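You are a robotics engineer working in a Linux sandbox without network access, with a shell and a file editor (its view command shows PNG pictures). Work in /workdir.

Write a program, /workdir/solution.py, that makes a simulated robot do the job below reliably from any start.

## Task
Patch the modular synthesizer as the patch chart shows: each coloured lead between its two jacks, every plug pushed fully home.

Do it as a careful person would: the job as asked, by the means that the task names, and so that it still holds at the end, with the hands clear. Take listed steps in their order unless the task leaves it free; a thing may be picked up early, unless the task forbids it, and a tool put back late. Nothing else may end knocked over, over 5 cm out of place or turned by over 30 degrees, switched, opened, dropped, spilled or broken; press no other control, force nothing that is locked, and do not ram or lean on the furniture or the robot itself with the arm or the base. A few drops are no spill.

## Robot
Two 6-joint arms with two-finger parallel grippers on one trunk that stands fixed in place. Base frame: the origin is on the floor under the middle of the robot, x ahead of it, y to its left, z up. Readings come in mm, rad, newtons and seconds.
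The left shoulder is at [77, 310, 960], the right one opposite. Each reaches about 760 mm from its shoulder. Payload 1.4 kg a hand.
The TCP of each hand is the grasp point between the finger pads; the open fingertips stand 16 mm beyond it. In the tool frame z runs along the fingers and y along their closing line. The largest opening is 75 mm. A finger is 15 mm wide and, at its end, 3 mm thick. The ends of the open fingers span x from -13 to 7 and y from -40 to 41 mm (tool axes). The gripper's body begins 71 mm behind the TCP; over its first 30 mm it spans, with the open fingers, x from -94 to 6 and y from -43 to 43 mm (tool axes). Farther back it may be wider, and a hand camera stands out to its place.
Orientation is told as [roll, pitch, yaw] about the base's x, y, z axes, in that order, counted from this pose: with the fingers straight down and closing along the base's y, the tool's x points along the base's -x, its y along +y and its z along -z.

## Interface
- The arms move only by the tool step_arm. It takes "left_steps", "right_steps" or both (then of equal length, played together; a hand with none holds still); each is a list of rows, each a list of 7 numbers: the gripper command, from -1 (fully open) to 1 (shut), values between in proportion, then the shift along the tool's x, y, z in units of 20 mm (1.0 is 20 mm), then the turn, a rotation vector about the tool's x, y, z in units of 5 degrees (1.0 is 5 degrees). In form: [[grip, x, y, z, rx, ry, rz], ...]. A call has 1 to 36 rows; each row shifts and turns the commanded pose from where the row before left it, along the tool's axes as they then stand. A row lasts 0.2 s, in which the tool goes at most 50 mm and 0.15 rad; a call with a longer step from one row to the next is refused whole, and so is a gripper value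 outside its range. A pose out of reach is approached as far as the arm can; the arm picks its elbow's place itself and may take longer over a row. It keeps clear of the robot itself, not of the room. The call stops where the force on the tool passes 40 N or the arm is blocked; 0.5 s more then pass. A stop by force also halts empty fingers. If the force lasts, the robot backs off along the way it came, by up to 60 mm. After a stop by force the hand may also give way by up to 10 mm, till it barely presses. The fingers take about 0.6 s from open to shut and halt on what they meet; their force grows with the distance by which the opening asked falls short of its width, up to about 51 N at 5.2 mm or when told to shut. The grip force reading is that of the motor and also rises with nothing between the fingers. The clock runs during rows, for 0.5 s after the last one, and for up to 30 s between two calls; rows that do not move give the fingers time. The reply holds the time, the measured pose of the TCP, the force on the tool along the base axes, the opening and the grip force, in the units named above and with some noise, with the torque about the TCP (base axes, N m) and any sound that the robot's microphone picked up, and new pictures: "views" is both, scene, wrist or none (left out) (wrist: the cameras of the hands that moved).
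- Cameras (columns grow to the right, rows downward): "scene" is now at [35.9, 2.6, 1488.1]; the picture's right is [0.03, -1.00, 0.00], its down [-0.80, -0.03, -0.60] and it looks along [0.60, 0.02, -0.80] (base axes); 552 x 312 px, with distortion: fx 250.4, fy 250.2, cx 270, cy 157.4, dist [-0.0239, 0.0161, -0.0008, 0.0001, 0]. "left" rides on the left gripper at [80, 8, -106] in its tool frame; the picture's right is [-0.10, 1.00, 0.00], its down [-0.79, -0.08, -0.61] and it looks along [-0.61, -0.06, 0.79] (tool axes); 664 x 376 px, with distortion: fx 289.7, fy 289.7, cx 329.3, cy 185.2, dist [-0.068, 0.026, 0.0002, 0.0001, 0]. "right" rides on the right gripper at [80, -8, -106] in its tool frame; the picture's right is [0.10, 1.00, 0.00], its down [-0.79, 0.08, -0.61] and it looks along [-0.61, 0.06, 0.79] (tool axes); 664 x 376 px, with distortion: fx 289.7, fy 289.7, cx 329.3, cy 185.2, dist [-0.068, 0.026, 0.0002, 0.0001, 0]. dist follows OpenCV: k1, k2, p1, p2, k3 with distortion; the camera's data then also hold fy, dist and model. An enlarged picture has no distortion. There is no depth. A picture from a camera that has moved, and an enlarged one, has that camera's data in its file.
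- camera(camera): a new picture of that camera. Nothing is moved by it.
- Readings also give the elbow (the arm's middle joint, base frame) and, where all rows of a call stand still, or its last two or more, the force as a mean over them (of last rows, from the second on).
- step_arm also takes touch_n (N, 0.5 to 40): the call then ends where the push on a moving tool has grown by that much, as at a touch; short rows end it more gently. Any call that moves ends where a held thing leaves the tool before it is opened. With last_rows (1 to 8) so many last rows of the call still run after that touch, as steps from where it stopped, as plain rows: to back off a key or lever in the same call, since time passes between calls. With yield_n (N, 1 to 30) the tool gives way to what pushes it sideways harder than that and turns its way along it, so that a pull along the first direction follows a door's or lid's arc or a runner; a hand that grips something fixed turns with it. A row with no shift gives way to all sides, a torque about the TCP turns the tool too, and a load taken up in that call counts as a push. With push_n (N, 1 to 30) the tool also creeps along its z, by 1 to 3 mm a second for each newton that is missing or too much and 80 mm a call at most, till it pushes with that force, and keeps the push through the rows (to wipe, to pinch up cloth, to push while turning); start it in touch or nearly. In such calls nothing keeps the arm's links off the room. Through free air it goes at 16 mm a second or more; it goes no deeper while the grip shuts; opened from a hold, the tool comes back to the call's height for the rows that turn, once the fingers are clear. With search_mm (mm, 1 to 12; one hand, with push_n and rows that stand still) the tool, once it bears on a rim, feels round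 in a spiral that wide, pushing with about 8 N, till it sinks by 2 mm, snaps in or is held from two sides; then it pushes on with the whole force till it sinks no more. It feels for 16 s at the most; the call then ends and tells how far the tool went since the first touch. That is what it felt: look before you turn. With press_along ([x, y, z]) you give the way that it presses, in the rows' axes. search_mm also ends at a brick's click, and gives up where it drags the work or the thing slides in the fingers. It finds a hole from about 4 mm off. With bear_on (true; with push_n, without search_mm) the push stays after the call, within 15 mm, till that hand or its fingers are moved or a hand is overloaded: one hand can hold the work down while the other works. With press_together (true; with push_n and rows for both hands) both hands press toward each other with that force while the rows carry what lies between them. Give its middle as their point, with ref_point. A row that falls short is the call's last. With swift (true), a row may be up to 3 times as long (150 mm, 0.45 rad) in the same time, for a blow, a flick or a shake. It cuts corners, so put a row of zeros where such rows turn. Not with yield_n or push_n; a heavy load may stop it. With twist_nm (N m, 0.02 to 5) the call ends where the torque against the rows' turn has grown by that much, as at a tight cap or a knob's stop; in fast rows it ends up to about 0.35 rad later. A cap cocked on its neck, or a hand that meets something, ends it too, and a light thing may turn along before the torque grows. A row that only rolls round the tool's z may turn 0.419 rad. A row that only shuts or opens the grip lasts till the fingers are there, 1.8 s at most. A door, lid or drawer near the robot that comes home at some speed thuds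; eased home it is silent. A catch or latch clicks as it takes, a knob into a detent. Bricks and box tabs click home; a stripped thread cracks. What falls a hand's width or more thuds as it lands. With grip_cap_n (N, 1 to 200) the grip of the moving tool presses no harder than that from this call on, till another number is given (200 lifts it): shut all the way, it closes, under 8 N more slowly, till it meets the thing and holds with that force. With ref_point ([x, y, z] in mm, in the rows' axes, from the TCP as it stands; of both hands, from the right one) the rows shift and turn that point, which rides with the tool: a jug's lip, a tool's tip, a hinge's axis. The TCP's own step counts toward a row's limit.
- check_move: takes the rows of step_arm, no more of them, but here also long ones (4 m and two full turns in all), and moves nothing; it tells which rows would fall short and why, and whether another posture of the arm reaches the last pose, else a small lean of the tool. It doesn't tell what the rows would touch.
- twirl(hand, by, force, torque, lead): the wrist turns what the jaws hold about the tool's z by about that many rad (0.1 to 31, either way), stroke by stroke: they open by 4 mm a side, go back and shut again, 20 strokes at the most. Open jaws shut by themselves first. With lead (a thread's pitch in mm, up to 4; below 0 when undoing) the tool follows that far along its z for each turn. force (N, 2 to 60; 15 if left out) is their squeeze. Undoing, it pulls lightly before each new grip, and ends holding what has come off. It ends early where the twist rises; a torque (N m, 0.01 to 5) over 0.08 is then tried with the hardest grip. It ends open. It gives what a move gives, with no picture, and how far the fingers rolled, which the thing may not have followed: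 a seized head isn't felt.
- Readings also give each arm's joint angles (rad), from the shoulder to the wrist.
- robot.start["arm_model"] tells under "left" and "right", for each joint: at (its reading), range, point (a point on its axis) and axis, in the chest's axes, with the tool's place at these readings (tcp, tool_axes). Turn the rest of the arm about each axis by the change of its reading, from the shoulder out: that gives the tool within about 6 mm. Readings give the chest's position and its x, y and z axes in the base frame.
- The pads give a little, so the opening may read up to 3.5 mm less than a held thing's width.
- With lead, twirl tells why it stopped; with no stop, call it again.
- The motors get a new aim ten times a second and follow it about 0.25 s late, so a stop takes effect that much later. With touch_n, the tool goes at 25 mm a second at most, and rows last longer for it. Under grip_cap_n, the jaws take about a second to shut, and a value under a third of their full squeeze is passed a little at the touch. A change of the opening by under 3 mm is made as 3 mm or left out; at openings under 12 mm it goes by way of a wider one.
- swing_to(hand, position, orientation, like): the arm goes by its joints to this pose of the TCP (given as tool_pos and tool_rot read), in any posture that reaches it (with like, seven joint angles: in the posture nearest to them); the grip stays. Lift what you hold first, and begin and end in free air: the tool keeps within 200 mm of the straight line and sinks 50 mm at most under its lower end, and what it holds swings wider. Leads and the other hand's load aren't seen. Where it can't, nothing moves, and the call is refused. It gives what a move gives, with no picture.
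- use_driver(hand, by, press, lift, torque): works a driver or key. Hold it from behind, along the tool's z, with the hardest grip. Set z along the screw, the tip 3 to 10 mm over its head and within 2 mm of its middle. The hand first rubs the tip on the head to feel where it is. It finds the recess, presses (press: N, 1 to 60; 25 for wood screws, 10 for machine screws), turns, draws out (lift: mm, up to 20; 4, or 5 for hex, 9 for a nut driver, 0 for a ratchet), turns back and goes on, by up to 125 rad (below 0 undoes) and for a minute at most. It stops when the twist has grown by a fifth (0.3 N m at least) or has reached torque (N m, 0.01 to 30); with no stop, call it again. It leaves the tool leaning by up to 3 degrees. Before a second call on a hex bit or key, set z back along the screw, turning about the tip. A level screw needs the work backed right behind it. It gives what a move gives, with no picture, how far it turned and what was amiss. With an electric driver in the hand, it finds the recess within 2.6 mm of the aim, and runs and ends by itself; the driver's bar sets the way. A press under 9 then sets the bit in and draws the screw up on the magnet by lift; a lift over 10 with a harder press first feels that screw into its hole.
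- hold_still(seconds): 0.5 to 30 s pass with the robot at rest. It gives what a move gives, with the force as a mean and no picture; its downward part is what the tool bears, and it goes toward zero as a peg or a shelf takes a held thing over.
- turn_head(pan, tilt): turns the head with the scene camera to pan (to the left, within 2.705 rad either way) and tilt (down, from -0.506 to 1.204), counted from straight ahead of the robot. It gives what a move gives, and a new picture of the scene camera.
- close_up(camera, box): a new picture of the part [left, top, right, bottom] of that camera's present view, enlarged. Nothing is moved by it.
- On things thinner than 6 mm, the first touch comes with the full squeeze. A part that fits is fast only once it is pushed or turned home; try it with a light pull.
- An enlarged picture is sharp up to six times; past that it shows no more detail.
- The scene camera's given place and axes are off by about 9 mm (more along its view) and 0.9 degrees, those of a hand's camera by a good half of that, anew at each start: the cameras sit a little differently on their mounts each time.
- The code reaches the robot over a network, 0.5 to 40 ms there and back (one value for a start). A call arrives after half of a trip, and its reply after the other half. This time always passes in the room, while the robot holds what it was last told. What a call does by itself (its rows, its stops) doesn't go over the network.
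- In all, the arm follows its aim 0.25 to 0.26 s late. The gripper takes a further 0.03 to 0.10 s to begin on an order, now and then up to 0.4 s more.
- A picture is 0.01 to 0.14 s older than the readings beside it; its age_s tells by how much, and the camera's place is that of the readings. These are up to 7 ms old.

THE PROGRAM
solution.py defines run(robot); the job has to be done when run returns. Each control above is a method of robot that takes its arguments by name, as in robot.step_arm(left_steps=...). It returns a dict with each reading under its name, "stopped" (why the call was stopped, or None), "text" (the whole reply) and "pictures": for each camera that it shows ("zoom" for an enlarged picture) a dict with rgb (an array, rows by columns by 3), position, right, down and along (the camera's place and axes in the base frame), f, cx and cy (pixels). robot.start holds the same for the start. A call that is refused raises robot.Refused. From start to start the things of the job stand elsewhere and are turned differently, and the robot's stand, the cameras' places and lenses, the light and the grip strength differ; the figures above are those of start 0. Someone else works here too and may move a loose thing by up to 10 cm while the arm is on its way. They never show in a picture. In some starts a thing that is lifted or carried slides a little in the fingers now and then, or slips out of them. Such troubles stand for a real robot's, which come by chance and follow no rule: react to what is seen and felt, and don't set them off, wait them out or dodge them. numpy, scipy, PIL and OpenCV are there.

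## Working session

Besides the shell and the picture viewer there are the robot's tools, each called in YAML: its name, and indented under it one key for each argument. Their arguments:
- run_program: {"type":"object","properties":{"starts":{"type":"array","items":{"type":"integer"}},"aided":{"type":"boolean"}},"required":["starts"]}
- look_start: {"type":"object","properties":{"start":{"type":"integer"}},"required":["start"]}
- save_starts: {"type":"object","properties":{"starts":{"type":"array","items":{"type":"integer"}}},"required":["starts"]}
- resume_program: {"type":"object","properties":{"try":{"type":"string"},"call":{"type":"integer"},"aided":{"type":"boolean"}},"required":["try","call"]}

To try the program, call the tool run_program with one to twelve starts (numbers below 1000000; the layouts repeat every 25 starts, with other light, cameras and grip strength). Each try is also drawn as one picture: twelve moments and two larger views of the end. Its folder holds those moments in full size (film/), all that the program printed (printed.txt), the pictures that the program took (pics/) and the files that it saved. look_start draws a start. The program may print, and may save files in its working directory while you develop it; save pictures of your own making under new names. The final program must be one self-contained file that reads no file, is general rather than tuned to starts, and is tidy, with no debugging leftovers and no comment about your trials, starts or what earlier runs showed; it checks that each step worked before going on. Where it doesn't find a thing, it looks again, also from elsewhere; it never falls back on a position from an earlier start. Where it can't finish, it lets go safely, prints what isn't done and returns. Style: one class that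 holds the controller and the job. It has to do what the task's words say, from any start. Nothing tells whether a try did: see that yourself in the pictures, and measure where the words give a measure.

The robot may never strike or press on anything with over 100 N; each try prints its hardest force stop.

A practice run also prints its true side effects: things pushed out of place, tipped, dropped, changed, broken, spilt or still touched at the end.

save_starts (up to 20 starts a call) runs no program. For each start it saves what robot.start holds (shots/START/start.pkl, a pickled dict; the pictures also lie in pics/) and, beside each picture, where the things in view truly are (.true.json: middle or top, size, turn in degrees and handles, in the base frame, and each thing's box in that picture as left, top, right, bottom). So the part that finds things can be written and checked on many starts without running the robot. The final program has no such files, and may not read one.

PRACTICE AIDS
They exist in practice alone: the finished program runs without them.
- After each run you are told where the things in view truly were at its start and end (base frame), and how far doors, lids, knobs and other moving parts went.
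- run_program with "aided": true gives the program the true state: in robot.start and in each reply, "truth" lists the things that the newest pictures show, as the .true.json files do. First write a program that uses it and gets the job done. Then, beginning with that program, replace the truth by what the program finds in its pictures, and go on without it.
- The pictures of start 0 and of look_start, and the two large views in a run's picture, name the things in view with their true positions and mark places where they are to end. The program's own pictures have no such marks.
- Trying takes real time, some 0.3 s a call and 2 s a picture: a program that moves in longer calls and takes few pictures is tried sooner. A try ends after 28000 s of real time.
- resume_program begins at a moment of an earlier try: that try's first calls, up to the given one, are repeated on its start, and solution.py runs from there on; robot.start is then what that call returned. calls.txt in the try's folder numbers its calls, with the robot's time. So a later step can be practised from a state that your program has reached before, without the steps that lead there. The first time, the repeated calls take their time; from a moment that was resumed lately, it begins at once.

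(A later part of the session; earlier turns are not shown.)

```bash
cd /workdir; sed -n 371,725p part2.py
```

```text
                                      (high - low) // 2 + 3):
            centre = self.on_ground(apply(plug, [-PLUG_L / 2, 0, 0]), PLUG_W / 2)
            plug = pose(plug[:3, :3], centre + plug[:3, 0] * PLUG_L / 2)
            in_synth = box_distance(apply(inv(self.synth) @ plug, [0, 0, 0]), (-7, -172, -50), (20, 172, 50)) < 0
            if score > 0.45 and not in_synth:
                plugs.append(plug)
        return plugs[:missing]

    def clutter(self, colour, poses, width):
        """How much of other leads lies where the fingers would close."""
        image = np.max([tinted(self.overview, other) for other in HUES if other != colour], 0)
        line = [(HEEL[0], y, HEEL[2]) for y in np.linspace(-width / 2 - 4, width / 2 + 4, 15)]
        points = np.einsum('nij,mj->nmi', poses[:, :3, :3], line) + poses[:, None, :3, 3]
        return sample(image, project(self.overview, apply(inv(self.head), points)), 0).max(1)

    # ---- planning

    def open_jacks(self, colour):
        return [jack for jack in self.chart[colour] if jack not in self.gaps]

    def is_home(self, jack):
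        return jack in self.seated and self.gaps.get(jack, PIN_L) < 3.2

    def plugs_besides(self, plug):
        return [other for plugs in self.loose.values() for other in plugs if other is not plug]

    def staleness(self, colour, poses):
        """How often the fingers have been set down in about this way before."""
        count = np.zeros(len(poses))
        for T in self.attempts[colour]:
            count += (np.linalg.norm(poses[:, :3, 3] - T[:3, 3], axis=1)
                      + 30 * np.linalg.norm(poses[:, :3, 1] - T[:3, 1], axis=1)) < 12
        return count

    def plan_grasps(self, colour):
        """Ways to take a lying plug and put it straight into a jack: cost, hand, plug, jack."""
        plans = []
        for plug, hand in itertools.product(self.loose[colour], SIDE):
            x, y, _ = apply(inv(self.synth), plug[:3, 3])
            jacks = sorted(self.open_jacks(colour), key=lambda jack: abs(JACK_Y[jack] - y))
            partners = [apply(inv(self.synth), other[:3, 3])[1] for other in self.loose[colour] if other is not plug]
            jack = jacks[-1] if partners and abs(y - JACK_Y[jacks[-1]]) < abs(partners[0] - JACK_Y[jacks[-1]]) < 160 else jacks[0]
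            grasp = plug @ inv(self.HOLD)
            slack = min(self.solve(hand, T)[1] for T in (grasp, shifted(grasp, 50 * UP),
                                                         self.at(0, 30, (-20, JACK_Y[jack], JACK_Z))))
            body, fingers = np.ravel(self.clearance(grasp[None], 22, self.plugs_besides(plug)))
            stale = self.staleness(colour, grasp[None])[0]
            if slack > 0.02 and body > 6 and fingers > 0 and stale < 2 and (x < 0 or abs(y) > 177):
                cost = 0.1 / slack + 4 / (fingers + 2) + self.clutter(colour, grasp[None], 24)[0] + 2 * stale
                plans.append((cost + abs(JACK_Y[jacks[0]] - y) / 100, hand, plug, jack))
        return plans

    def plan_pinches(self, colour):
        """Ways to pinch a lead's cable so as to lay it elsewhere: cost, hand, pinch."""
        ends = [(plug, plug, range(3, 24, 2)) for plug in self.loose[colour]]
        if not ends:
            ends = [(None, self.synth @ pose(p=(-self.gaps[jack], JACK_Y[jack], JACK_Z)), range(18, 48, 2))
                    for jack in self.chart[colour] if jack in self.gaps]
        headings, tilts = (grid.ravel() for grid in np.meshgrid(np.arange(-114, 115, 6), np.arange(15, 49, 3)))
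        attitudes = np.array([attitude(*pair) for pair in zip(headings, tilts)])
        plans = []
        for plug, end, places in ends:
            cable = trace_cable(self.overview, tinted(self.overview, colour), self.head, end, self.board[2, 3])
            for i, hand in itertools.product([i for i in places if i + 2 < len(cable)], SIDE):
                point, way, slip = self.on_ground(cable[i], 3) - 3 * UP, cable[i - 2] - cable[i + 2], 5 * i + 5
                if plug is None:
                    way, slip = -way, CABLE_L - slip
                turned = np.abs((np.degrees(np.arctan2(way[1], way[0])) - headings + 180) % 360 - 180)
                skew = np.minimum(turned, 180 - turned)
                poses = np.tile(np.eye(4), (len(headings), 1, 1))
                poses[:, :3, :3], poses[:, :3, 3] = attitudes, point - attitudes @ (HEEL - [2, 0, 0])
                slack = self.solve(hand, poses)[1]
                for width, least, most in ((32, 0, 30), (42, 30, 45), (54, 45, 58)):
                    able = np.flatnonzero((slack > 0) & (skew >= least) & (skew < most))
                    if not len(able) or apply(inv(self.board), point)[0] < -128:
                        continue
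                    body, fingers = self.clearance(poses[able], width, self.plugs_besides(None))
                    cost = (abs(slip - 30) / 40 + skew[able] / 30 + np.abs(tilts[able] - 25) / 15
                            + 0.1 / (slack[able] + 0.03) + np.maximum(25 - body, 0) / 6 + 4 * (turned[able] > 90)
                            + 5 * self.clutter(colour, poses[able], width) + 2 * self.staleness(colour, poses[able])
                            + 99 * ((body < 8) | (fingers < 3)))
                    cost += 2 * (np.mean(JACK_Y[self.chart[colour]]) * SIDE[hand] < 0)
                    cost += 6 * any((other[1, 3] - point[1]) * SIDE[hand] > 0 and other[0, 3] > self.synth[0, 3] + CASE_D
                                    for name in HUES if name != colour for other in self.loose[name])
                    best = able[cost.argmin()]
                    if cost.min() < 99:
                        pinch = Pinch(poses[best], width, way / np.linalg.norm(way), plug,
                                      slip + PLUG_L + CONE_L, turned[best] > 90)
                        plans.append((cost.min(), hand, pinch))
        return plans

    def plan_spot(self, colour, hand, pinch, partner):
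        """Where to set the pinching fingers down so that their plug lies free to be taken: x and y."""
        x, ys = max(-38 - pinch.lead, -128), np.arange(-330, 331, 10.0)
        spots = np.array([self.synth @ pose(p=(x + pinch.lead, y, 0)) for y in ys])
        spots[:, 2, 3] = self.ground(spots[:, :3, 3]) + PLUG_W / 2
        grasps, apart = spots @ inv(self.HOLD), np.abs(ys - partner)
        fingers = self.clearance(grasps, 44, self.plugs_besides(pinch.plug))[1]
        unfit = ((apart < 55) | (fingers < 0) | (self.solve(hand, grasps)[1] < 0.1)
                 | (self.ground(spots[:, :3, 3], 22) != self.ground(spots[:, :3, 3], -22))
                 | ((x + pinch.lead > -25) & (np.abs(ys) < 215)))
        cost = (np.abs(ys[:, None] - JACK_Y[self.open_jacks(colour)]).min(1) / 100 + np.maximum(apart - 90, 0) / 40
                + np.abs(ys - apply(inv(self.synth) @ pinch.pose, TIP)[1]) / 300
                + 5 * self.clutter(colour, grasps, 56) + self.staleness(colour, grasps) + 9 * unfit)
        return x, ys[cost.argmin()]

    def plan_seating(self, jack, gap, synth=None):
        """For each hand that can push a plug home while the other holds the synth down: both tool poses."""
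        plans = {}
        for hand, side in SIDE.items():
            push = self.at(0, 55, (-gap - 13, JACK_Y[jack], JACK_Z - 1), synth)
            holds = [self.at(80 * side, 45, (27, y, CASE_H + 2), synth)
                     for y in JACK_Y[jack] - side * np.array([60, 75, 90, 110, 130]) if abs(y) < 168]
            holds = [hold for hold in holds if self.solve(OTHER[hand], hold)[1] > 0.1]
            if holds and self.reaches(hand, push):
                plans[hand] = push, holds[0]
        return plans

    # ---- steps of the job

    def measure_arms(self):
        """Learn where the hands truly are by looking at the synth from several postures."""
        middle = self.synth[:3, 3] * [1, 0.5, 1]
        for height in (150, 190, 230):
            hands = [hand for hand in SIDE if self.grip[hand] < 0]
            if hands:
                self.move({hand: [pose(attitude(0, 0), middle + (-150, 110 * SIDE[hand], height))] for hand in hands}, rest=1)
            for hand in hands:
                if self.find_fingertips(hand):
                    self.set_jaws(hand, 0)
        for heading, tilt, x, y, spread, z in ((0, 25, -80, 0, 110, 150), (0, 30, -50, 100, 110, 70),
                                               (0, 45, -60, -100, 110, 80), (35, 28, 40, 0, 130, 150),
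                                               (0, 30, -70, 0, 110, 110), (15, 20, -100, 0, 140, 90)):
            if min(map(len, self.sightings.values())) >= 4:
                break
            self.move({hand: [pose(attitude(-side * heading, tilt), middle + (x, y + side * spread, z))]
                       for hand, side in SIDE.items()}, 30, rest=1)
            for hand in SIDE:
                seen = self.sight_synth(hand)
                if seen is not None:
                    self.calibrate(hand, self.synth @ inv(seen) @ self.camera(hand))
        return min(map(len, self.sightings.values())) >= 2

    def hover(self, colour, hand, T, width):
        self.attempts[colour].append(T)
        self.set_jaws(hand, width)
        return self.move({hand: [shifted(T, 140 * UP), shifted(T, 40 * UP)]}, rest=1)

    def take_cable(self, colour, hand, pinch):
        if not self.hover(colour, hand, pinch.pose, pinch.width):
            return False
        aside = self.sight_cable(hand, colour, apply(pinch.pose, HEEL - [2, 0, 0]) + 2 * UP, pinch.way)
        if aside is None:
            return False
        T = shifted(pinch.pose, aside)
        self.ease({hand: shifted(T, 14 * UP)})
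        self.ease({hand: shifted(T, -4 * UP)})
        return 0.7 < self.jaws(hand, 0, grip_cap_n=25) < 8

    def lay_lead(self, colour, hand, pinch):
        """Pinch the cable, and lay the lead where its plugs can be taken, apart from each other."""
        side, to_synth = SIDE[hand], inv(self.synth)
        x, y, _ = apply(to_synth @ pinch.pose, TIP)
        heading, tilt = -side * 95 * pinch.turned, min(35, np.degrees(np.arccos(-pinch.pose[2, 2])))
        partners = [(0, JACK_Y[jack]) for jack in self.chart[colour] if jack in self.gaps]
        partners += [apply(to_synth, plug[:3, 3])[:2] for plug in self.loose[colour] if plug is not pinch.plug]
        if partners and partners[0][0] < CASE_D and x < CASE_D:
            end = self.plan_spot(colour, hand, pinch, partners[0][1])
            carry = [shifted(pinch.pose, 65 * UP)]
            lower = [self.at(heading, tilt, (end[0], y, 60)), self.at(heading, tilt, (*end, 55))]
        else:
            end = self.plan_spot(colour, hand, pinch, 260 * side)
            carry = [shifted(pinch.pose, 120 * UP), self.at(heading, tilt, (min(x, 160), 250 * side, 280)),
                     self.at(heading, tilt, (0, 260 * side, 280))]
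            lower = [self.at(heading, tilt, (-15, 260 * side, 150)),
                     self.at(heading, tilt, (-55, (260 * side + end[1]) / 2, 70)), self.at(heading, tilt, (*end, 25))]
        last = self.at(heading, tilt, (*end, 0))
        last = shifted(last, (self.ground(apply(last, TIP)) + 3 - apply(last, HEEL)[2]) * UP)
        if self.take_cable(colour, hand, pinch) and self.move({hand: carry}, 28):
            self.move({hand: lower + [last]}, 18)
        self.jaws(hand, 22)

    def take_plug(self, colour, hand, plug):
        if not self.hover(colour, hand, plug @ inv(self.HOLD), 22):
            return False
        plug = self.sight_plug(hand, colour, plug)
        if plug is None:
            return False
        grasp = level(plug) @ inv(self.HOLD)
        self.ease({hand: shifted(grasp, 16 * UP)})
        if np.linalg.norm(self.miss(hand, grasp)[:2]) > 3:
            self.ease({hand: shifted(grasp, 12 * UP)})
        self.ease({hand: grasp})
        if self.miss(hand, grasp)[2] < -5:
            return False
        return 9 < self.jaws(hand, 0, grip_cap_n=200) < 13.5

    def guide_pin(self, hand, jack, held, synth, offset):
        """Line the held plug's pin up just before the jack's mouth, by sight; gives the synth as last seen."""
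        mouth = (0, JACK_Y[jack] + offset[0], JACK_Z + offset[1])
        for step in range(7):
            synth = self.sight_synth(hand, synth)
            if synth is None:
                break
            frame = pose(level(synth)[:3, :3], apply(synth, mouth))
            plug = inv(frame) @ self.true_pose(hand) @ held
            pin = apply(plug, [PIN_L, 0, 0])
            askew = np.linalg.norm(turn_of(plug[:3, :3])[1:]) > 0.04
            if step == 6 or (not askew and -5.5 < pin[0] < 0 and np.hypot(pin[1], pin[2]) < 0.6 + 0.1 * step):
                break
            far = askew or np.hypot(pin[1], pin[2]) > 4
            self.ease({hand: frame @ pose(p=(-PIN_L - 7, 0, 0)) @ inv(held) if far else
                       shifted(self.true_pose(hand), frame[:3, :3] @ ((max(pin[0], -3.5), 0, 0) - pin)
                               - max(pin[0] + 2, 0) * frame[:3, 0])})
        return synth

    def start_plug(self, colour, hand, jack):
        """Carry the held plug to its jack and press it in lightly; gives the gap left, or None."""
        x, y, _ = apply(inv(self.synth) @ self.true_pose(hand), TIP)
        front = (-PIN_L - 17 - 16, JACK_Y[jack])
        corner = [self.at(0, 30, (front[0], np.clip(y, -205, 205), 55))] if x > -40 and abs(y) > 177 else []
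        here = self.aim(hand)
        path = [shifted(here, (self.synth[2, 3] + 55 - apply(here, TIP)[2]) * UP), *corner,
                self.at(0, 30, (*front, 58)), self.at(0, 30, (*front, JACK_Z - 2))]
        if not self.move({hand: path}, 24, rest=1):
            return None
        held, synth = self.HOLD, self.synth
        for offset in self.AIM_OFFSETS:
            held = self.sight_held(hand, colour, held)
            synth = None if held is None else self.guide_pin(hand, jack, held, synth, offset)
            if synth is None:
                return None
            way = level(synth)[:3, 0]
            touch = self.approach(hand, shifted(self.true_pose(hand), (1 - self.depth(hand, held, synth)) * way))
            presses = [self.loaded(hand, touch[-1], force * way) for force in (0, 2, 4, 6.5, 9, 9, 9, 4)]
            self.play({hand: touch + presses + [shifted(touch[-1], -8 * way)]}, rest=1)
            if self.depth(hand, held, synth) > 0.5:
                self.move({hand: [self.true_pose(hand)]})
                return max(PIN_L - self.depth(hand, held, synth), 0)
        return None

    def depth(self, hand, held, synth):
        return apply(inv(synth) @ self.true_pose(hand) @ held, [PIN_L, 0, 0])[0]

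    def put_down(self, hand):
        """Let go of a plug that isn't in a jack, close over the ground."""
        here = self.aim(hand)
        x = apply(inv(self.synth) @ here, TIP)[0]
        if self.width(hand) > 2 and apply(here, TIP)[2] > self.synth[2, 3] + 12:
            here = shifted(here, min(0, -55 - x) * self.synth[:3, 0])
            self.move({hand: [here, shifted(here, (self.ground(here[:3, 3]) + 7 - apply(here, TIP)[2]) * UP)]}, 15)
        self.jaws(hand, 24)

    def plug_in(self, colour, hand, plug, jack):
        self.snapped = False
        gap = self.start_plug(colour, hand, jack) if self.take_plug(colour, hand, plug) else None
        if gap is None:
            return self.put_down(hand)
        self.jaws(hand, 24)
        if self.snapped:
            self.seated.add(jack)
        elif hand in self.plan_seating(jack, gap):
            self.move({hand: [shifted(self.aim(hand), 45 * UP)]})
            self.seat(hand, jack, gap)

    def seat(self, hand, jack, gap):
        """Push a started plug home in ever firmer strokes while the other hand holds the synth down."""
        other = OTHER[hand]
        push, hold = self.plan_seating(jack, gap)[hand]
        self.set_jaws(hand, 24)
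        self.set_jaws(other, 0)
        high = self.aim(hand)[2, 3] > push[2, 3] + 110
        if not self.move({hand: [shifted(push, 110 * UP)] * int(high) + [shifted(push, 40 * UP)],
                          other: [shifted(hold, 70 * UP), shifted(hold, 25 * UP)]}, rest=1):
            return
        synth = self.sight_synth(hand)
        plans = {} if synth is None else self.plan_seating(jack, gap, synth)
        if hand not in plans or np.linalg.norm(synth[:3, 3] - self.synth[:3, 3]) > 15:
            return
        push = plans[hand][0]
        self.ease({hand: shifted(push, 14 * UP), other: shifted(hold, 8 * UP)})
        self.ease({hand: push, other: shifted(hold, -3 * UP)})
        self.snapped = False
        if 9 < self.jaws(hand, 0, grip_cap_n=200) < 13.5:
            start = {each: self.true_pose(each) for each in SIDE}
            for force in np.arange(self.seating_force, 36, 3):
                self.stroke(hand, force, gap + self.miss(hand, start[hand]) @ self.synth[:3, 0])
                if self.snapped:
                    self.seating_force = min(force, 29)
                    self.seated.add(jack)
                if (self.snapped or np.linalg.norm(self.miss(other, start[other])) > 9
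                        or np.linalg.norm(self.miss(hand, start[hand])) > gap + 6):
                    break
            else:
                self.seated.add(jack)
        self.jaws(hand, 24)

    def stroke(self, hand, force, gap):
        """Press the gripped plug along its pin and ease off again, with the other hand's weight on the synth."""
        other, way = OTHER[hand], self.synth[:3, 0]
        advance, top = max(gap - 2, 0) * way, shifted(self.reading(other), -3 * UP)
        rising, falling = [0.2, 0.4, 0.6, 0.8, 1], [0.8, 0.6, 0.4, 0.2, 0]
        parts = [(0, 0)] + list(zip(rising, rising)) + [(1, part) for part in [1, 1, 1] + falling]
        return self.play({hand: [self.loaded(hand, shifted(self.reading(hand), moved * advance), part * force * way)
                                 for moved, part in parts],
                          other: [self.loaded(other, top, -24 * part * (UP + 0.1 * way))
                                  for part in rising + [1] * 5 + falling[1:]]})

    def next_step(self):
        """Do the most pressing thing that is left; tells whether there was any."""
        colours = [colour for colour in self.chart if self.tries[colour] < 14]
        for colour in colours:
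            for jack in self.chart[colour]:
                if jack in self.gaps and not self.is_home(jack):
                    self.seated.discard(jack)
                    for hand in sorted(self.plan_seating(jack, self.gaps[jack]), key=lambda hand: -SIDE[hand] * JACK_Y[jack]):
                        self.tries[colour] += 1
                        self.seat(hand, jack, max(self.gaps[jack], 0))
                        return True
        colours = [colour for colour in colours if self.open_jacks(colour)]
        begun = [colour for colour in colours if len(self.open_jacks(colour)) == 1 or any(
            apply(inv(self.synth), plug[:3, 3])[0] < CASE_D for plug in self.loose[colour])]
        for group in (begun, colours):
            for planner, step in ((self.plan_grasps, self.plug_in), (self.plan_pinches, self.lay_lead)):
                plans = [(plan[0], colour, *plan[1:]) for colour in group for plan in planner(colour)]
                if plans:
                    _, colour, *plan = min(plans, key=lambda plan: plan[0])
                    self.tries[colour] += 1
                    step(colour, *plan)
                    return True
        return False

    def prepare(self):
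        self.park()
        if not self.find_synth():
            return 'the synthesizer was not found'
        if not self.find_chart():
            return 'the patch chart could not be read'
        if not self.measure_arms():
            return 'the hand cameras did not find the synthesizer'
        return None

    def patch(self):
        while (self.survey() or self.find_synth() and self.survey()) and self.next_step():
            pass

    def run(self):
        trouble = self.prepare()
        if trouble:
            return print('Not done:', trouble)
        self.patch()
        for colour, jacks in self.chart.items():
            for jack in jacks:
                if not self.is_home(jack):
                    print(f'Not done: the {colour} plug is not home in jack {jack + 1} from the left')
```

```bash
cd /workdir; cat dev.py; cat e1.py e2.py mk.py mock.py an.py sh.py; cat /tmp/t.py /tmp/i.py /tmp/g.py /tmp/s.py
```

```text
import pickle, time, traceback
SKIP=('robot','state','views','overview')
def dump(p): return pickle.dumps({k:v for k,v in p.__dict__.items() if k not in SKIP and not callable(v)})
class Stop(Exception): pass
class Logged:
    def __init__(s,robot): s._r=robot;s.start=robot.start;s.Refused=robot.Refused;s.log=[];s.p=None;s.tag='';s.truth=None
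    def __getattr__(s,name):
        def f(**kw):
            v=dump(s.p)
            r=getattr(s._r,name)(**kw)
            st=r if 'left_tool_pos' in r else s.p.state
            e=dict(n=N0+len(s.log)+1,name=name,kw=kw,tag=s.tag,text=r['text'],stopped=r['stopped'],truth=r.get('truth'),state={k:v for k,v in st.items() if k not in('pictures','truth','arm_model')},vars=v)
            if r.get('pictures'):
                e['pictures']={c:{**{k:v for k,v in p.items() if k not in('rgb',)},'png':cv2.imencode('.png',p['rgb'])[1]} for c,p in r['pictures'].items()}
            if r.get('truth'): s.truth=r['truth'];true_synth(s.p)
            s.log.append(e)
            if name=='step_arm':
                for l in r['text'].split('\n'):
                    if not l.startswith(('left_','right_','chest','head','time','truth','left joints','right joints','stops so far')) and l.strip(): print('    >',e['n'],l[:200])
                if r['stopped']: print('    STOPPED',e['n'],r['stopped'])
            return r
        return f
def now(p): return f"[{N0+len(p.robot.log)} t{p.state['time']:.0f}]"
def things(p):
    t=p.robot.truth
    return [] if not t else t['things'] if isinstance(t,dict) else t
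TS=[None]
def true_synth(p):
    for sy in things(p):
        if sy['name']=='modular synthesizer':
            R=turn([0,0,np.radians(sy['yaw']+90)]);S=pose(R,np.array(sy['centre'])+R@[-42,0,0]);S[2,3]=753;TS[0]=S
    return TS[0]
def true_near(p,c):
    S=true_synth(p)
    if S is None: return ''
    pl=[(apply(inv(S),a['centre']),a) for a in things(p) if a['name']=='patch plug']
    if not pl: return ''
    m,a=min(pl,key=lambda x:np.linalg.norm(x[0]-c))
    return f" TRUE {m.round(1)} hd{a['yaw']%180-90:.0f} tilt{a['tilt']} err {(c-m).round(1)}"
def fmt(p,T,S=None):
    D=inv(p.synth if S is None else S)@T;c=apply(D,[-11.5,0,0])
    return f"{c.round(1)} hd{heading_of(D):.0f} pitch{-np.degrees(np.arcsin(D[2,0])):.1f}"+true_near(p,c)
def tip(p,h):
    T=inv(p.synth)@p.true_pose(h);C=inv(p.synth)@p.aim(h)
    return f"{h[0]} tip{apply(T,TIP).round(1)} lag{(T[:3,3]-C[:3,3]).round(1)} w{p.width(h)}"
def hook(name,before=None,after=None):
    f=getattr(Patcher,name)
    def g(p,*a,**k):
        old=p.robot.tag;p.robot.tag=name
        if before: before(p,*a,**k)
        t=time.process_time();r=f(p,*a,**k);p.robot.tag=old
        if after: after(p,r,*a,**k)
        return r
    setattr(Patcher,name,g)
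LAST={}
def a_survey(p,r):
    S=true_synth(p)
    print(now(p),'SURVEY',r,'synth',(inv(p.board)@p.synth)[:2,3],round(heading_of(inv(p.board)@p.synth),1),'true',None if S is None else (S[:2,3],round(heading_of(S),1)))
    for j,g in p.gaps.items(): print('    jack',j,'gap',round(g,1),j in p.seated,true_near(p,np.array([-g-11.5,JACK_Y[j],30])))
    for c,l in p.loose.items():
        for T in l:
            if c not in LAST or min(np.linalg.norm(T-U) for U in LAST[c]+[T*9])>4: print('    ',c,fmt(p,T))
        LAST[c]=l
def b_step(p):
    if STOP(p): raise Stop()
def a_held(p,r,h,c,H):
    if r is None: print(now(p),'  held None',p.width(h));return
    D=pose(attitude(0,30))@pose(p=-TIP)@r
    print(now(p),'  held foot',D[:3,3].round(1),'rot',np.degrees(turn_of(D[:3,:3])).round(1));LAST['H']=r
def a_synth(p,r,h,g=None):
    if r is not None: LAST['S']=r;D=inv(p.synth)@r
    x=''
    if r is not None and LAST.get('in')=='start_plug' and 'H' in LAST: P=p.true_pose(h)@LAST['H'];x=f"pin {apply(inv(r)@P,[PIN_L,0,0]).round(1)} "+fmt(p,P,r)
    print(now(p),'  synth by',h,None if r is None else f"{D[:3,3].round(1)} {np.degrees(turn_of(D[:3,:3])).round(1)}",x)
def a_ease(p,r,targets,*a,**k):
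    print(now(p),'   ease',' | '.join(tip(p,h)+f" miss{p.miss(h,T).round(1)}" for h,T in targets.items()))
def enter(n):
    def b(p,*a):
        LAST['in']=n;a=[y for x in a for y in ([x.pose,x.width,x.lead,x.turned] if isinstance(x,Pinch) else [x])];print(now(p),n.upper(),*[x if not isinstance(x,np.ndarray) else apply(inv(p.synth)@x,TIP).round(0).tolist()+np.degrees([np.arctan2(-x[0,1],x[1,1]),np.arccos(-x[2,2])]).round(0).tolist() for x in a])
    return b
for n in ('lay_lead','take_plug','start_plug','seat','put_down'): hook(n,enter(n),lambda p,r,*a:print(now(p),' ->',r))
hook('plan_spot',None,lambda p,r,*a:print(now(p),'  spot',r))
hook('survey',None,a_survey);hook('next_step',b_step)
hook('sight_plug',None,lambda p,r,h,c,g:print(now(p),'  plug',None if r is None else fmt(p,r)+f' guess off {(r-g)[:3,3].round(1)}'))
hook('sight_cable',None,lambda p,r,*a:print(now(p),'  cable',r));hook('sight_held',None,a_held);hook('sight_synth',None,a_synth);hook('ease',None,a_ease);hook('stroke',None,lambda p,r,h,f,g:print(now(p),'   stroke',f,round(g,1),r,' | '.join(tip(p,x)+str(p.state[x+'_ft_force']) for x in (h,OTHER[h]))))
hook('jaws',None,lambda p,r,h,w,**k:print(now(p),'   jaws',w,tip(p,h)))
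hook('find_fingertips',None,lambda p,r,h:print(now(p),'fingertips',h,r))
hook('measure_arms',None,lambda p,r:print(now(p),'ARMS',r,p.chart,p.synth[:3,3],[np.degrees(p.errors[h][:6]) for h in SIDE]))
def STOP(p): return False
def job(p):
    if RESUME is None: p.run()
    else: p.patch()
def run(robot):
    np.set_printoptions(suppress=True,linewidth=200,precision=2)
    r=Logged(robot)
    if RESUME is None: p=r.p=Patcher(r)
    else:
        p=Patcher.__new__(Patcher);p.__dict__.update(pickle.loads(RESUME));p.robot=r;p.state=robot.start
        r.p=p;p.views={c:r.camera(camera=c)['pictures'][c] for c in ('scene','left','right')}
    try: job(p)
    except Stop: print('stopped early')
    except Exception: traceback.print_exc(file=__import__('sys').stdout)
    finally:
        pickle.dump(dict(start=robot.start,log=r.log,vars=dump(p)),open('log.pkl','wb'))
def STOP(p): return p.state['time']>520
def start_plug(self, colour, hand, jack):
    LAST['in']='start_plug'
    x, y, _ = apply(inv(self.synth) @ self.true_pose(hand), TIP)
    front = (-PIN_L - 17 - 16, JACK_Y[jack])
    here = self.aim(hand)
    path = [shifted(here, (self.synth[2, 3] + 55 - apply(here, TIP)[2]) * UP),
            self.at(0, 30, (*front, 58)), self.at(0, 30, (*front, JACK_Z - 2))]
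    self.move({hand: path}, 24, rest=1)
    held, synth = self.HOLD, self.synth
    def look(tag):
        print('  ##',tag,'reading pin',apply(inv(synth)@self.true_pose(hand)@held,[PIN_L,0,0]).round(1),self.state[hand+'_ft_force'],end=' ');self.sight_synth(hand,synth)
    for k,offset in enumerate([(0,0)]*4+[(1.5,0),(0,-1.5),(0,1.5)]):
        held = self.sight_held(hand, colour, held)
        synth = self.guide_pin(hand, jack, held, synth, offset)
        way = level(synth)[:3, 0]
        touch = self.approach(hand, shifted(self.true_pose(hand), (1 - self.depth(hand, held, synth)) * way))
        self.play({hand:touch});look('touch')
        for fs in ((2,4),(6.5,9,9),(11,11),(6,2,0)):
            self.play({hand:[self.loaded(hand, touch[-1], f * way) for f in fs]});look('F%s'%fs[-1])
        self.play({hand:[shifted(touch[-1], -8 * way)]},rest=1);look('back')
        for pull in (4,7,10,14):
            if self.depth(hand,held,synth)<-1: break
            c=self.command[hand];base=shifted(touch[-1], -8 * way)
            self.play({hand:[self.loaded(hand,base,-f*way) for f in (pull/2,pull,pull,pull/2)]+[base]},rest=1);look('pull%d'%pull)
        if self.state['time']>135: break
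    raise Stop()
Patcher.start_plug=start_plug
import sys,pickle,glob
# python3 mk.py exp.py [run call]   (exp.py may be -)
core=open('part1.py').read()+open('part2.py').read();open('core.py','w').write(core)
src=core+open('dev.py').read()+(open(sys.argv[1]).read() if sys.argv[1]!='-' else '')
if len(sys.argv)>2:
    d=sorted(glob.glob(f'runs/*{sys.argv[2]}*'))[-1];L=pickle.load(open(d+'/log.pkl','rb'));n=int(sys.argv[3])
    nxt=[e for e in L['log'] if e['n']==n+1]
    src+='\nRESUME=%r\nN0=%d\n'%((nxt[0] if nxt else L)['vars'],n)
else: src+='\nRESUME=None\nN0=0\n'
open('solution.py','w').write(src)
import sys,pickle,glob
src=open('/workdir/core.py').read()+open('/workdir/dev.py').read()+'\nRESUME=None\nN0=0\n'
exec(src)
np.set_printoptions(suppress=True,linewidth=200,precision=2)
L=pickle.load(open(sorted(glob.glob(f'/workdir/runs/*{sys.argv[1]}*'))[-1]+'/log.pkl','rb'))
e=[e for e in L['log'] if e['n']==6][0]
P=dict(list(e['pictures'].values())[0]);P['rgb']=cv2.imdecode(P['png'],1)
V=pickle.loads(e['vars'])
class R:
    class Refused(Exception): pass
    def __init__(s):
        s.start=L['start'];s.st={k:v for k,v in s.start.items() if k!='pictures'};s.w=11.1;s.rows=0
        s.T={h:pose(Rotation.from_euler('xyz',s.st[h+'_tool_rot']).as_matrix()@FINGERS_DOWN,s.st[h+'_tool_pos']) for h in SIDE}
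    def step_arm(s,**k):
        n=set()
        for h in SIDE:
            rows=k.get(h+'_steps')
            if rows is None: continue
            assert 1<=len(rows)<=36;n.add(len(rows))
            for r in rows:
                assert np.linalg.norm(r[1:4])*20<=50 and np.linalg.norm(r[4:])*np.radians(5)<=.15,r
                s.T[h]=nudge(s.T[h],np.r_[np.radians(5)*np.array(r[4:]),20*np.array(r[1:4])])
                q,st=inverse(inv(s.p.base[h])@s.T[h],SIDE[h])
                lo,hi=s.p.limits[h]
                if st>515.5 or (q<lo-.04).any() or (q>hi+.04).any(): print('!!!!! row out of reach',h,st,q)
                t=apply(inv(s.p.synth)@s.T[h],hand_points(20)) if s.p.synth is not None else None
                if t is not None and not (len(rows)>8 and LAST.get("in") in("seat","start_plug") and s.p.robot.tag=="play"):
                    d=box_distance(t,(0,-177,-50),(84,177,68)).min()
                    if d<0: print('!!!!! in synth',h,d)
            s.st=dict(s.st);s.st[h+'_tool_pos']=s.T[h][:3,3].copy();s.st[h+'_tool_rot']=Rotation.from_matrix(s.T[h][:3,:3]@FINGERS_DOWN).as_euler('xyz')
            s.st[h+'_gripper_width']=max((1-rows[-1][0])*37.5,2 if LAST.get('in')=='lay_lead' else 11.1)
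        assert len(n)==1
        s.st['time']+=.2*n.pop()+.5
        return dict(s.st,text='heard: snap' if len(k.get('left_steps',[]))>13 and LAST.get('in')=='seat' else '',stopped=None)
r0=R();r=Logged(r0);p=r.p=r0.p=Patcher(r)
p.park();p.synth=p.board=V['synth'];p.head=V['head'];p.chart={'red': [0, 5], 'yellow': [1, 2], 'green': [4, 7], 'blue': [6, 8]};p.overview=P
p.loose={c:p.find_loose(c) for c in HUES}
p.find_fingertips=lambda h:True
p.sight_synth=lambda h,g=None:LAST.__setitem__('S',p.synth) or p.synth
p.sight_cable=lambda *a:np.zeros(3)
p.sight_plug=lambda h,c,g:g
p.sight_held=lambda h,c,H:H
p.measure_arms()
sp=p.start_plug
def start_plug(*a):
    p.AIM_OFFSETS=[(0,0)];sp(*a);return 6.
p.start_plug=start_plug
lay,pin=p.lay_lead,p.plug_in
def lay_lead(c,h,*a):
    lay(c,h,*a);s=SIDE[h]
    p.loose[c]=[p.synth@pose(turn([0,0,.1]),(-20,250*s,-7)),p.synth@pose(turn([0,0,-.3]),(-60,300*s,-7))]
    m=tinted(p.overview,c)>.2;m=cv2.dilate(m.astype(np.uint8),np.ones((3,3)))>0;p.overview['rgb'][m]=128;[p.overview.pop(k,0) for k in ['hsv',*HUES]]
def plug_in(c,h,plug,j):
    pin(c,h,plug,j);p.gaps[j]=0;p.loose[c]=[x for x in p.loose[c] if x is not plug]
p.lay_lead,p.plug_in=lay_lead,plug_in
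p.survey=lambda:p.park() or True
p.patch();print(p.gaps,p.seated,p.state['time'],len(r.log))
import pickle,glob,sys,time
exec(open('/workdir/core.py').read())
from mont import mont
np.set_printoptions(suppress=True,linewidth=200,precision=2)
def load(d):
    if not d.startswith('runs'): d=sorted(glob.glob(f'/workdir/runs/*{d}*'))[-1]
    return pickle.load(open(d+'/log.pkl','rb'))
def pic(e):
    p=dict(list(e['pictures'].values())[0]);p['rgb']=cv2.imdecode(p['png'],1);return p
def ctl(L,e):
    p=Patcher.__new__(Patcher);p.__dict__.update(pickle.loads(e['vars']));p.state=e['state'];p.views=dict(L['start'].get('pictures',{}));return p
def bgr(p,label=None):
    im=p['rgb'][...,::-1].copy()
    if label: cv2.putText(im,str(label),(4,14),0,.5,(0,255,255),1)
    return im
def dots(im,uv,col=(0,255,0),r=1):
    for u in np.reshape(uv,(-1,2)):
        if np.abs(u).max()<1e4: cv2.circle(im,(int(round(u[0])),int(round(u[1]))),r,col,-1)
    return im
def sheet(L,ns=None,cols=3,scale=1,flip=True):
    ims=[]
    for e in L['log']:
        if 'pictures' in e and (ns is None or e['n'] in ns):
            p=pic(e)
            if flip and e['kw'].get('camera') in('left','right'): p['rgb']=p['rgb'][::-1,::-1]
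            ims.append(bgr(p,f"{e['n']} {e['tag']}"))
    mont(ims,'/tmp/m.png',cols,scale)
exec(open('an.py').read())
# python3 sh.py run cols scale [ns...]
L=load(sys.argv[1]);ns=[int(a) for a in sys.argv[4:]] or None
sheet(L,ns,int(sys.argv[2]),float(sys.argv[3]))
import sys,re,glob
for d in sorted(glob.glob('/workdir/runs/'+sys.argv[1]+'*')):
    print('==',d);out=[]
    for l in open(d+'/printed.txt'):
        l=l.rstrip()
        m=re.match(r'\[(\d+) t(\d+)\] +(.*)',l)
        if m:
            n,t,x=m.groups()
            if re.match('LAY_LEAD|TAKE_PLUG|SEAT',x): out.append(f'\n{n} t{t} {x[:75]}')
            elif x.startswith('START_PLUG'): out.append(' START '+x.split()[-1])
            elif x.startswith('held None'): out.append(' heldNone')
            elif x.startswith('held'): out.append(' h')
            elif x.startswith('ease'): out.append('.')
            elif x.startswith('stroke'): out.append(' S%s/%s'%(x.split()[1][:2],x.split()[2]))
            elif 'None' in x and not x.startswith('->'): out.append(' '+x[:22]+'!')
            elif x.startswith('->') and 'None' not in x: out.append(' '+x[:8])
            elif x.startswith('PUT'): out.append(' PUT')
            elif x.startswith('SURVEY False'): out.append(' SURVEYFAIL')
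        elif l.startswith('    >'): out.append(' <'+re.sub(r'stopped in row|the commanded.*|the arm was|\(hand on.*|\(the read.*','',l[6:])[:60]+'>')
        elif not l.startswith('    '): out.append('\n'+l[:200])
    print(''.join(out))
import sys,re,glob
for d in sorted(glob.glob('/workdir/runs/'+sys.argv[1]+'*')):
    print('==',d);L=open(d+'/printed.txt').read().split('\n');on=False;last=held=None
    def out(res):
        if last: print(res,held,'|',last)
    for l in L:
        m=re.match(r'\[(\d+) t(\d+)\] +(.*)',l)
        if not m: continue
        n,t,x=m.groups();x=re.sub(r' +',' ',x).replace('[ ','[')
        if x.startswith('START_PLUG'): on=True;last=None;print(' ',x)
        elif on and x.startswith('held'): out('miss ');held=x[10:];last=None
        elif on and x.startswith('synth by'):
            last=n+' '+re.sub(r'\] \[.*?\] hd','] hd',x[x.find('pin'):x.find(' err')]) if 'pin' in x else None
        elif on and x.startswith('->'): out(x[3:8].ljust(5));on=False
exec(open('/workdir/an.py').read())
ims=[]
for d in sorted(glob.glob('runs/'+sys.argv[1]+'*')):
    L=load(d);es=[e for e in L['log'] if 'pictures' in e]
    z=[e for e in es if e['tag']=='survey' and e['name']=='close_up']
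    ims+=[bgr(pic(z[-2]),d),bgr(pic(z[-1]),z[-1]['n'])]
mont(ims,'/tmp/m.png',2,1.2)
exec(open('/workdir/an.py').read());exec(open('arms.py').read())
for d in sorted(glob.glob('runs/'+sys.argv[1]+'*')):
    L=load(d);print(d)
    for i,e in enumerate(L['log']):
        if e['name']=='step_arm' and 'left_steps' in e['kw'] and 'right_steps' in e['kw'] and e['n']>55 and e['tag']=='stroke' and len(e['kw']['left_steps'])>11:
            p=ctl(L,L['log'][i-1]);p.__dict__.update(pickle.loads(e['vars']))
            T=dict(p.command);q0={h:p.joints(h) for h in SIDE};gs=[];best={h:(0,) for h in SIDE}
            if max(p.grip.values())<1 or min(p.grip.values())<1: continue
            for rl,rr in zip(e['kw']['left_steps'],e['kw']['right_steps']):
                for h,r in (('left',rl),('right',rr)):
                    T[h]=nudge(T[h],np.r_[np.radians(5)*np.array(r[4:]),20*np.array(r[1:4])])
                    dq=p.joints(h,T[h])-q0[h];W=np.linalg.solve(jac(h,q0[h]).T,K*dq)
                    if np.linalg.norm(W[:3])>best[h][0]: best[h]=(np.linalg.norm(W[:3]),W,dq,apply(inv(p.synth)@p.true_pose(h,T[h]),TIP))
                gs.append(gap(p,{h:p.joints(h,T[h]) for h in SIDE}))
            p2=ctl(L,e)
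            print(e['n'],len(gs),'gap',gap(p,q0).round(),np.round(gs[:9]),'dt',round(e['state']['time']-p.state['time'],1),e['stopped'] and e['stopped'][:30],'snap' in e['text'])
            for h in SIDE: print('    ',h[0],'W',best[h][1].round(1),'dq',best[h][2],'after',apply(inv(p.synth)@p2.true_pose(h),TIP).round(1),e['state'][h+'_ft_force'],'cond',np.linalg.svd(np.linalg.inv(jac(h,q0[h]).T)[:3])[1][0].round(1))
```

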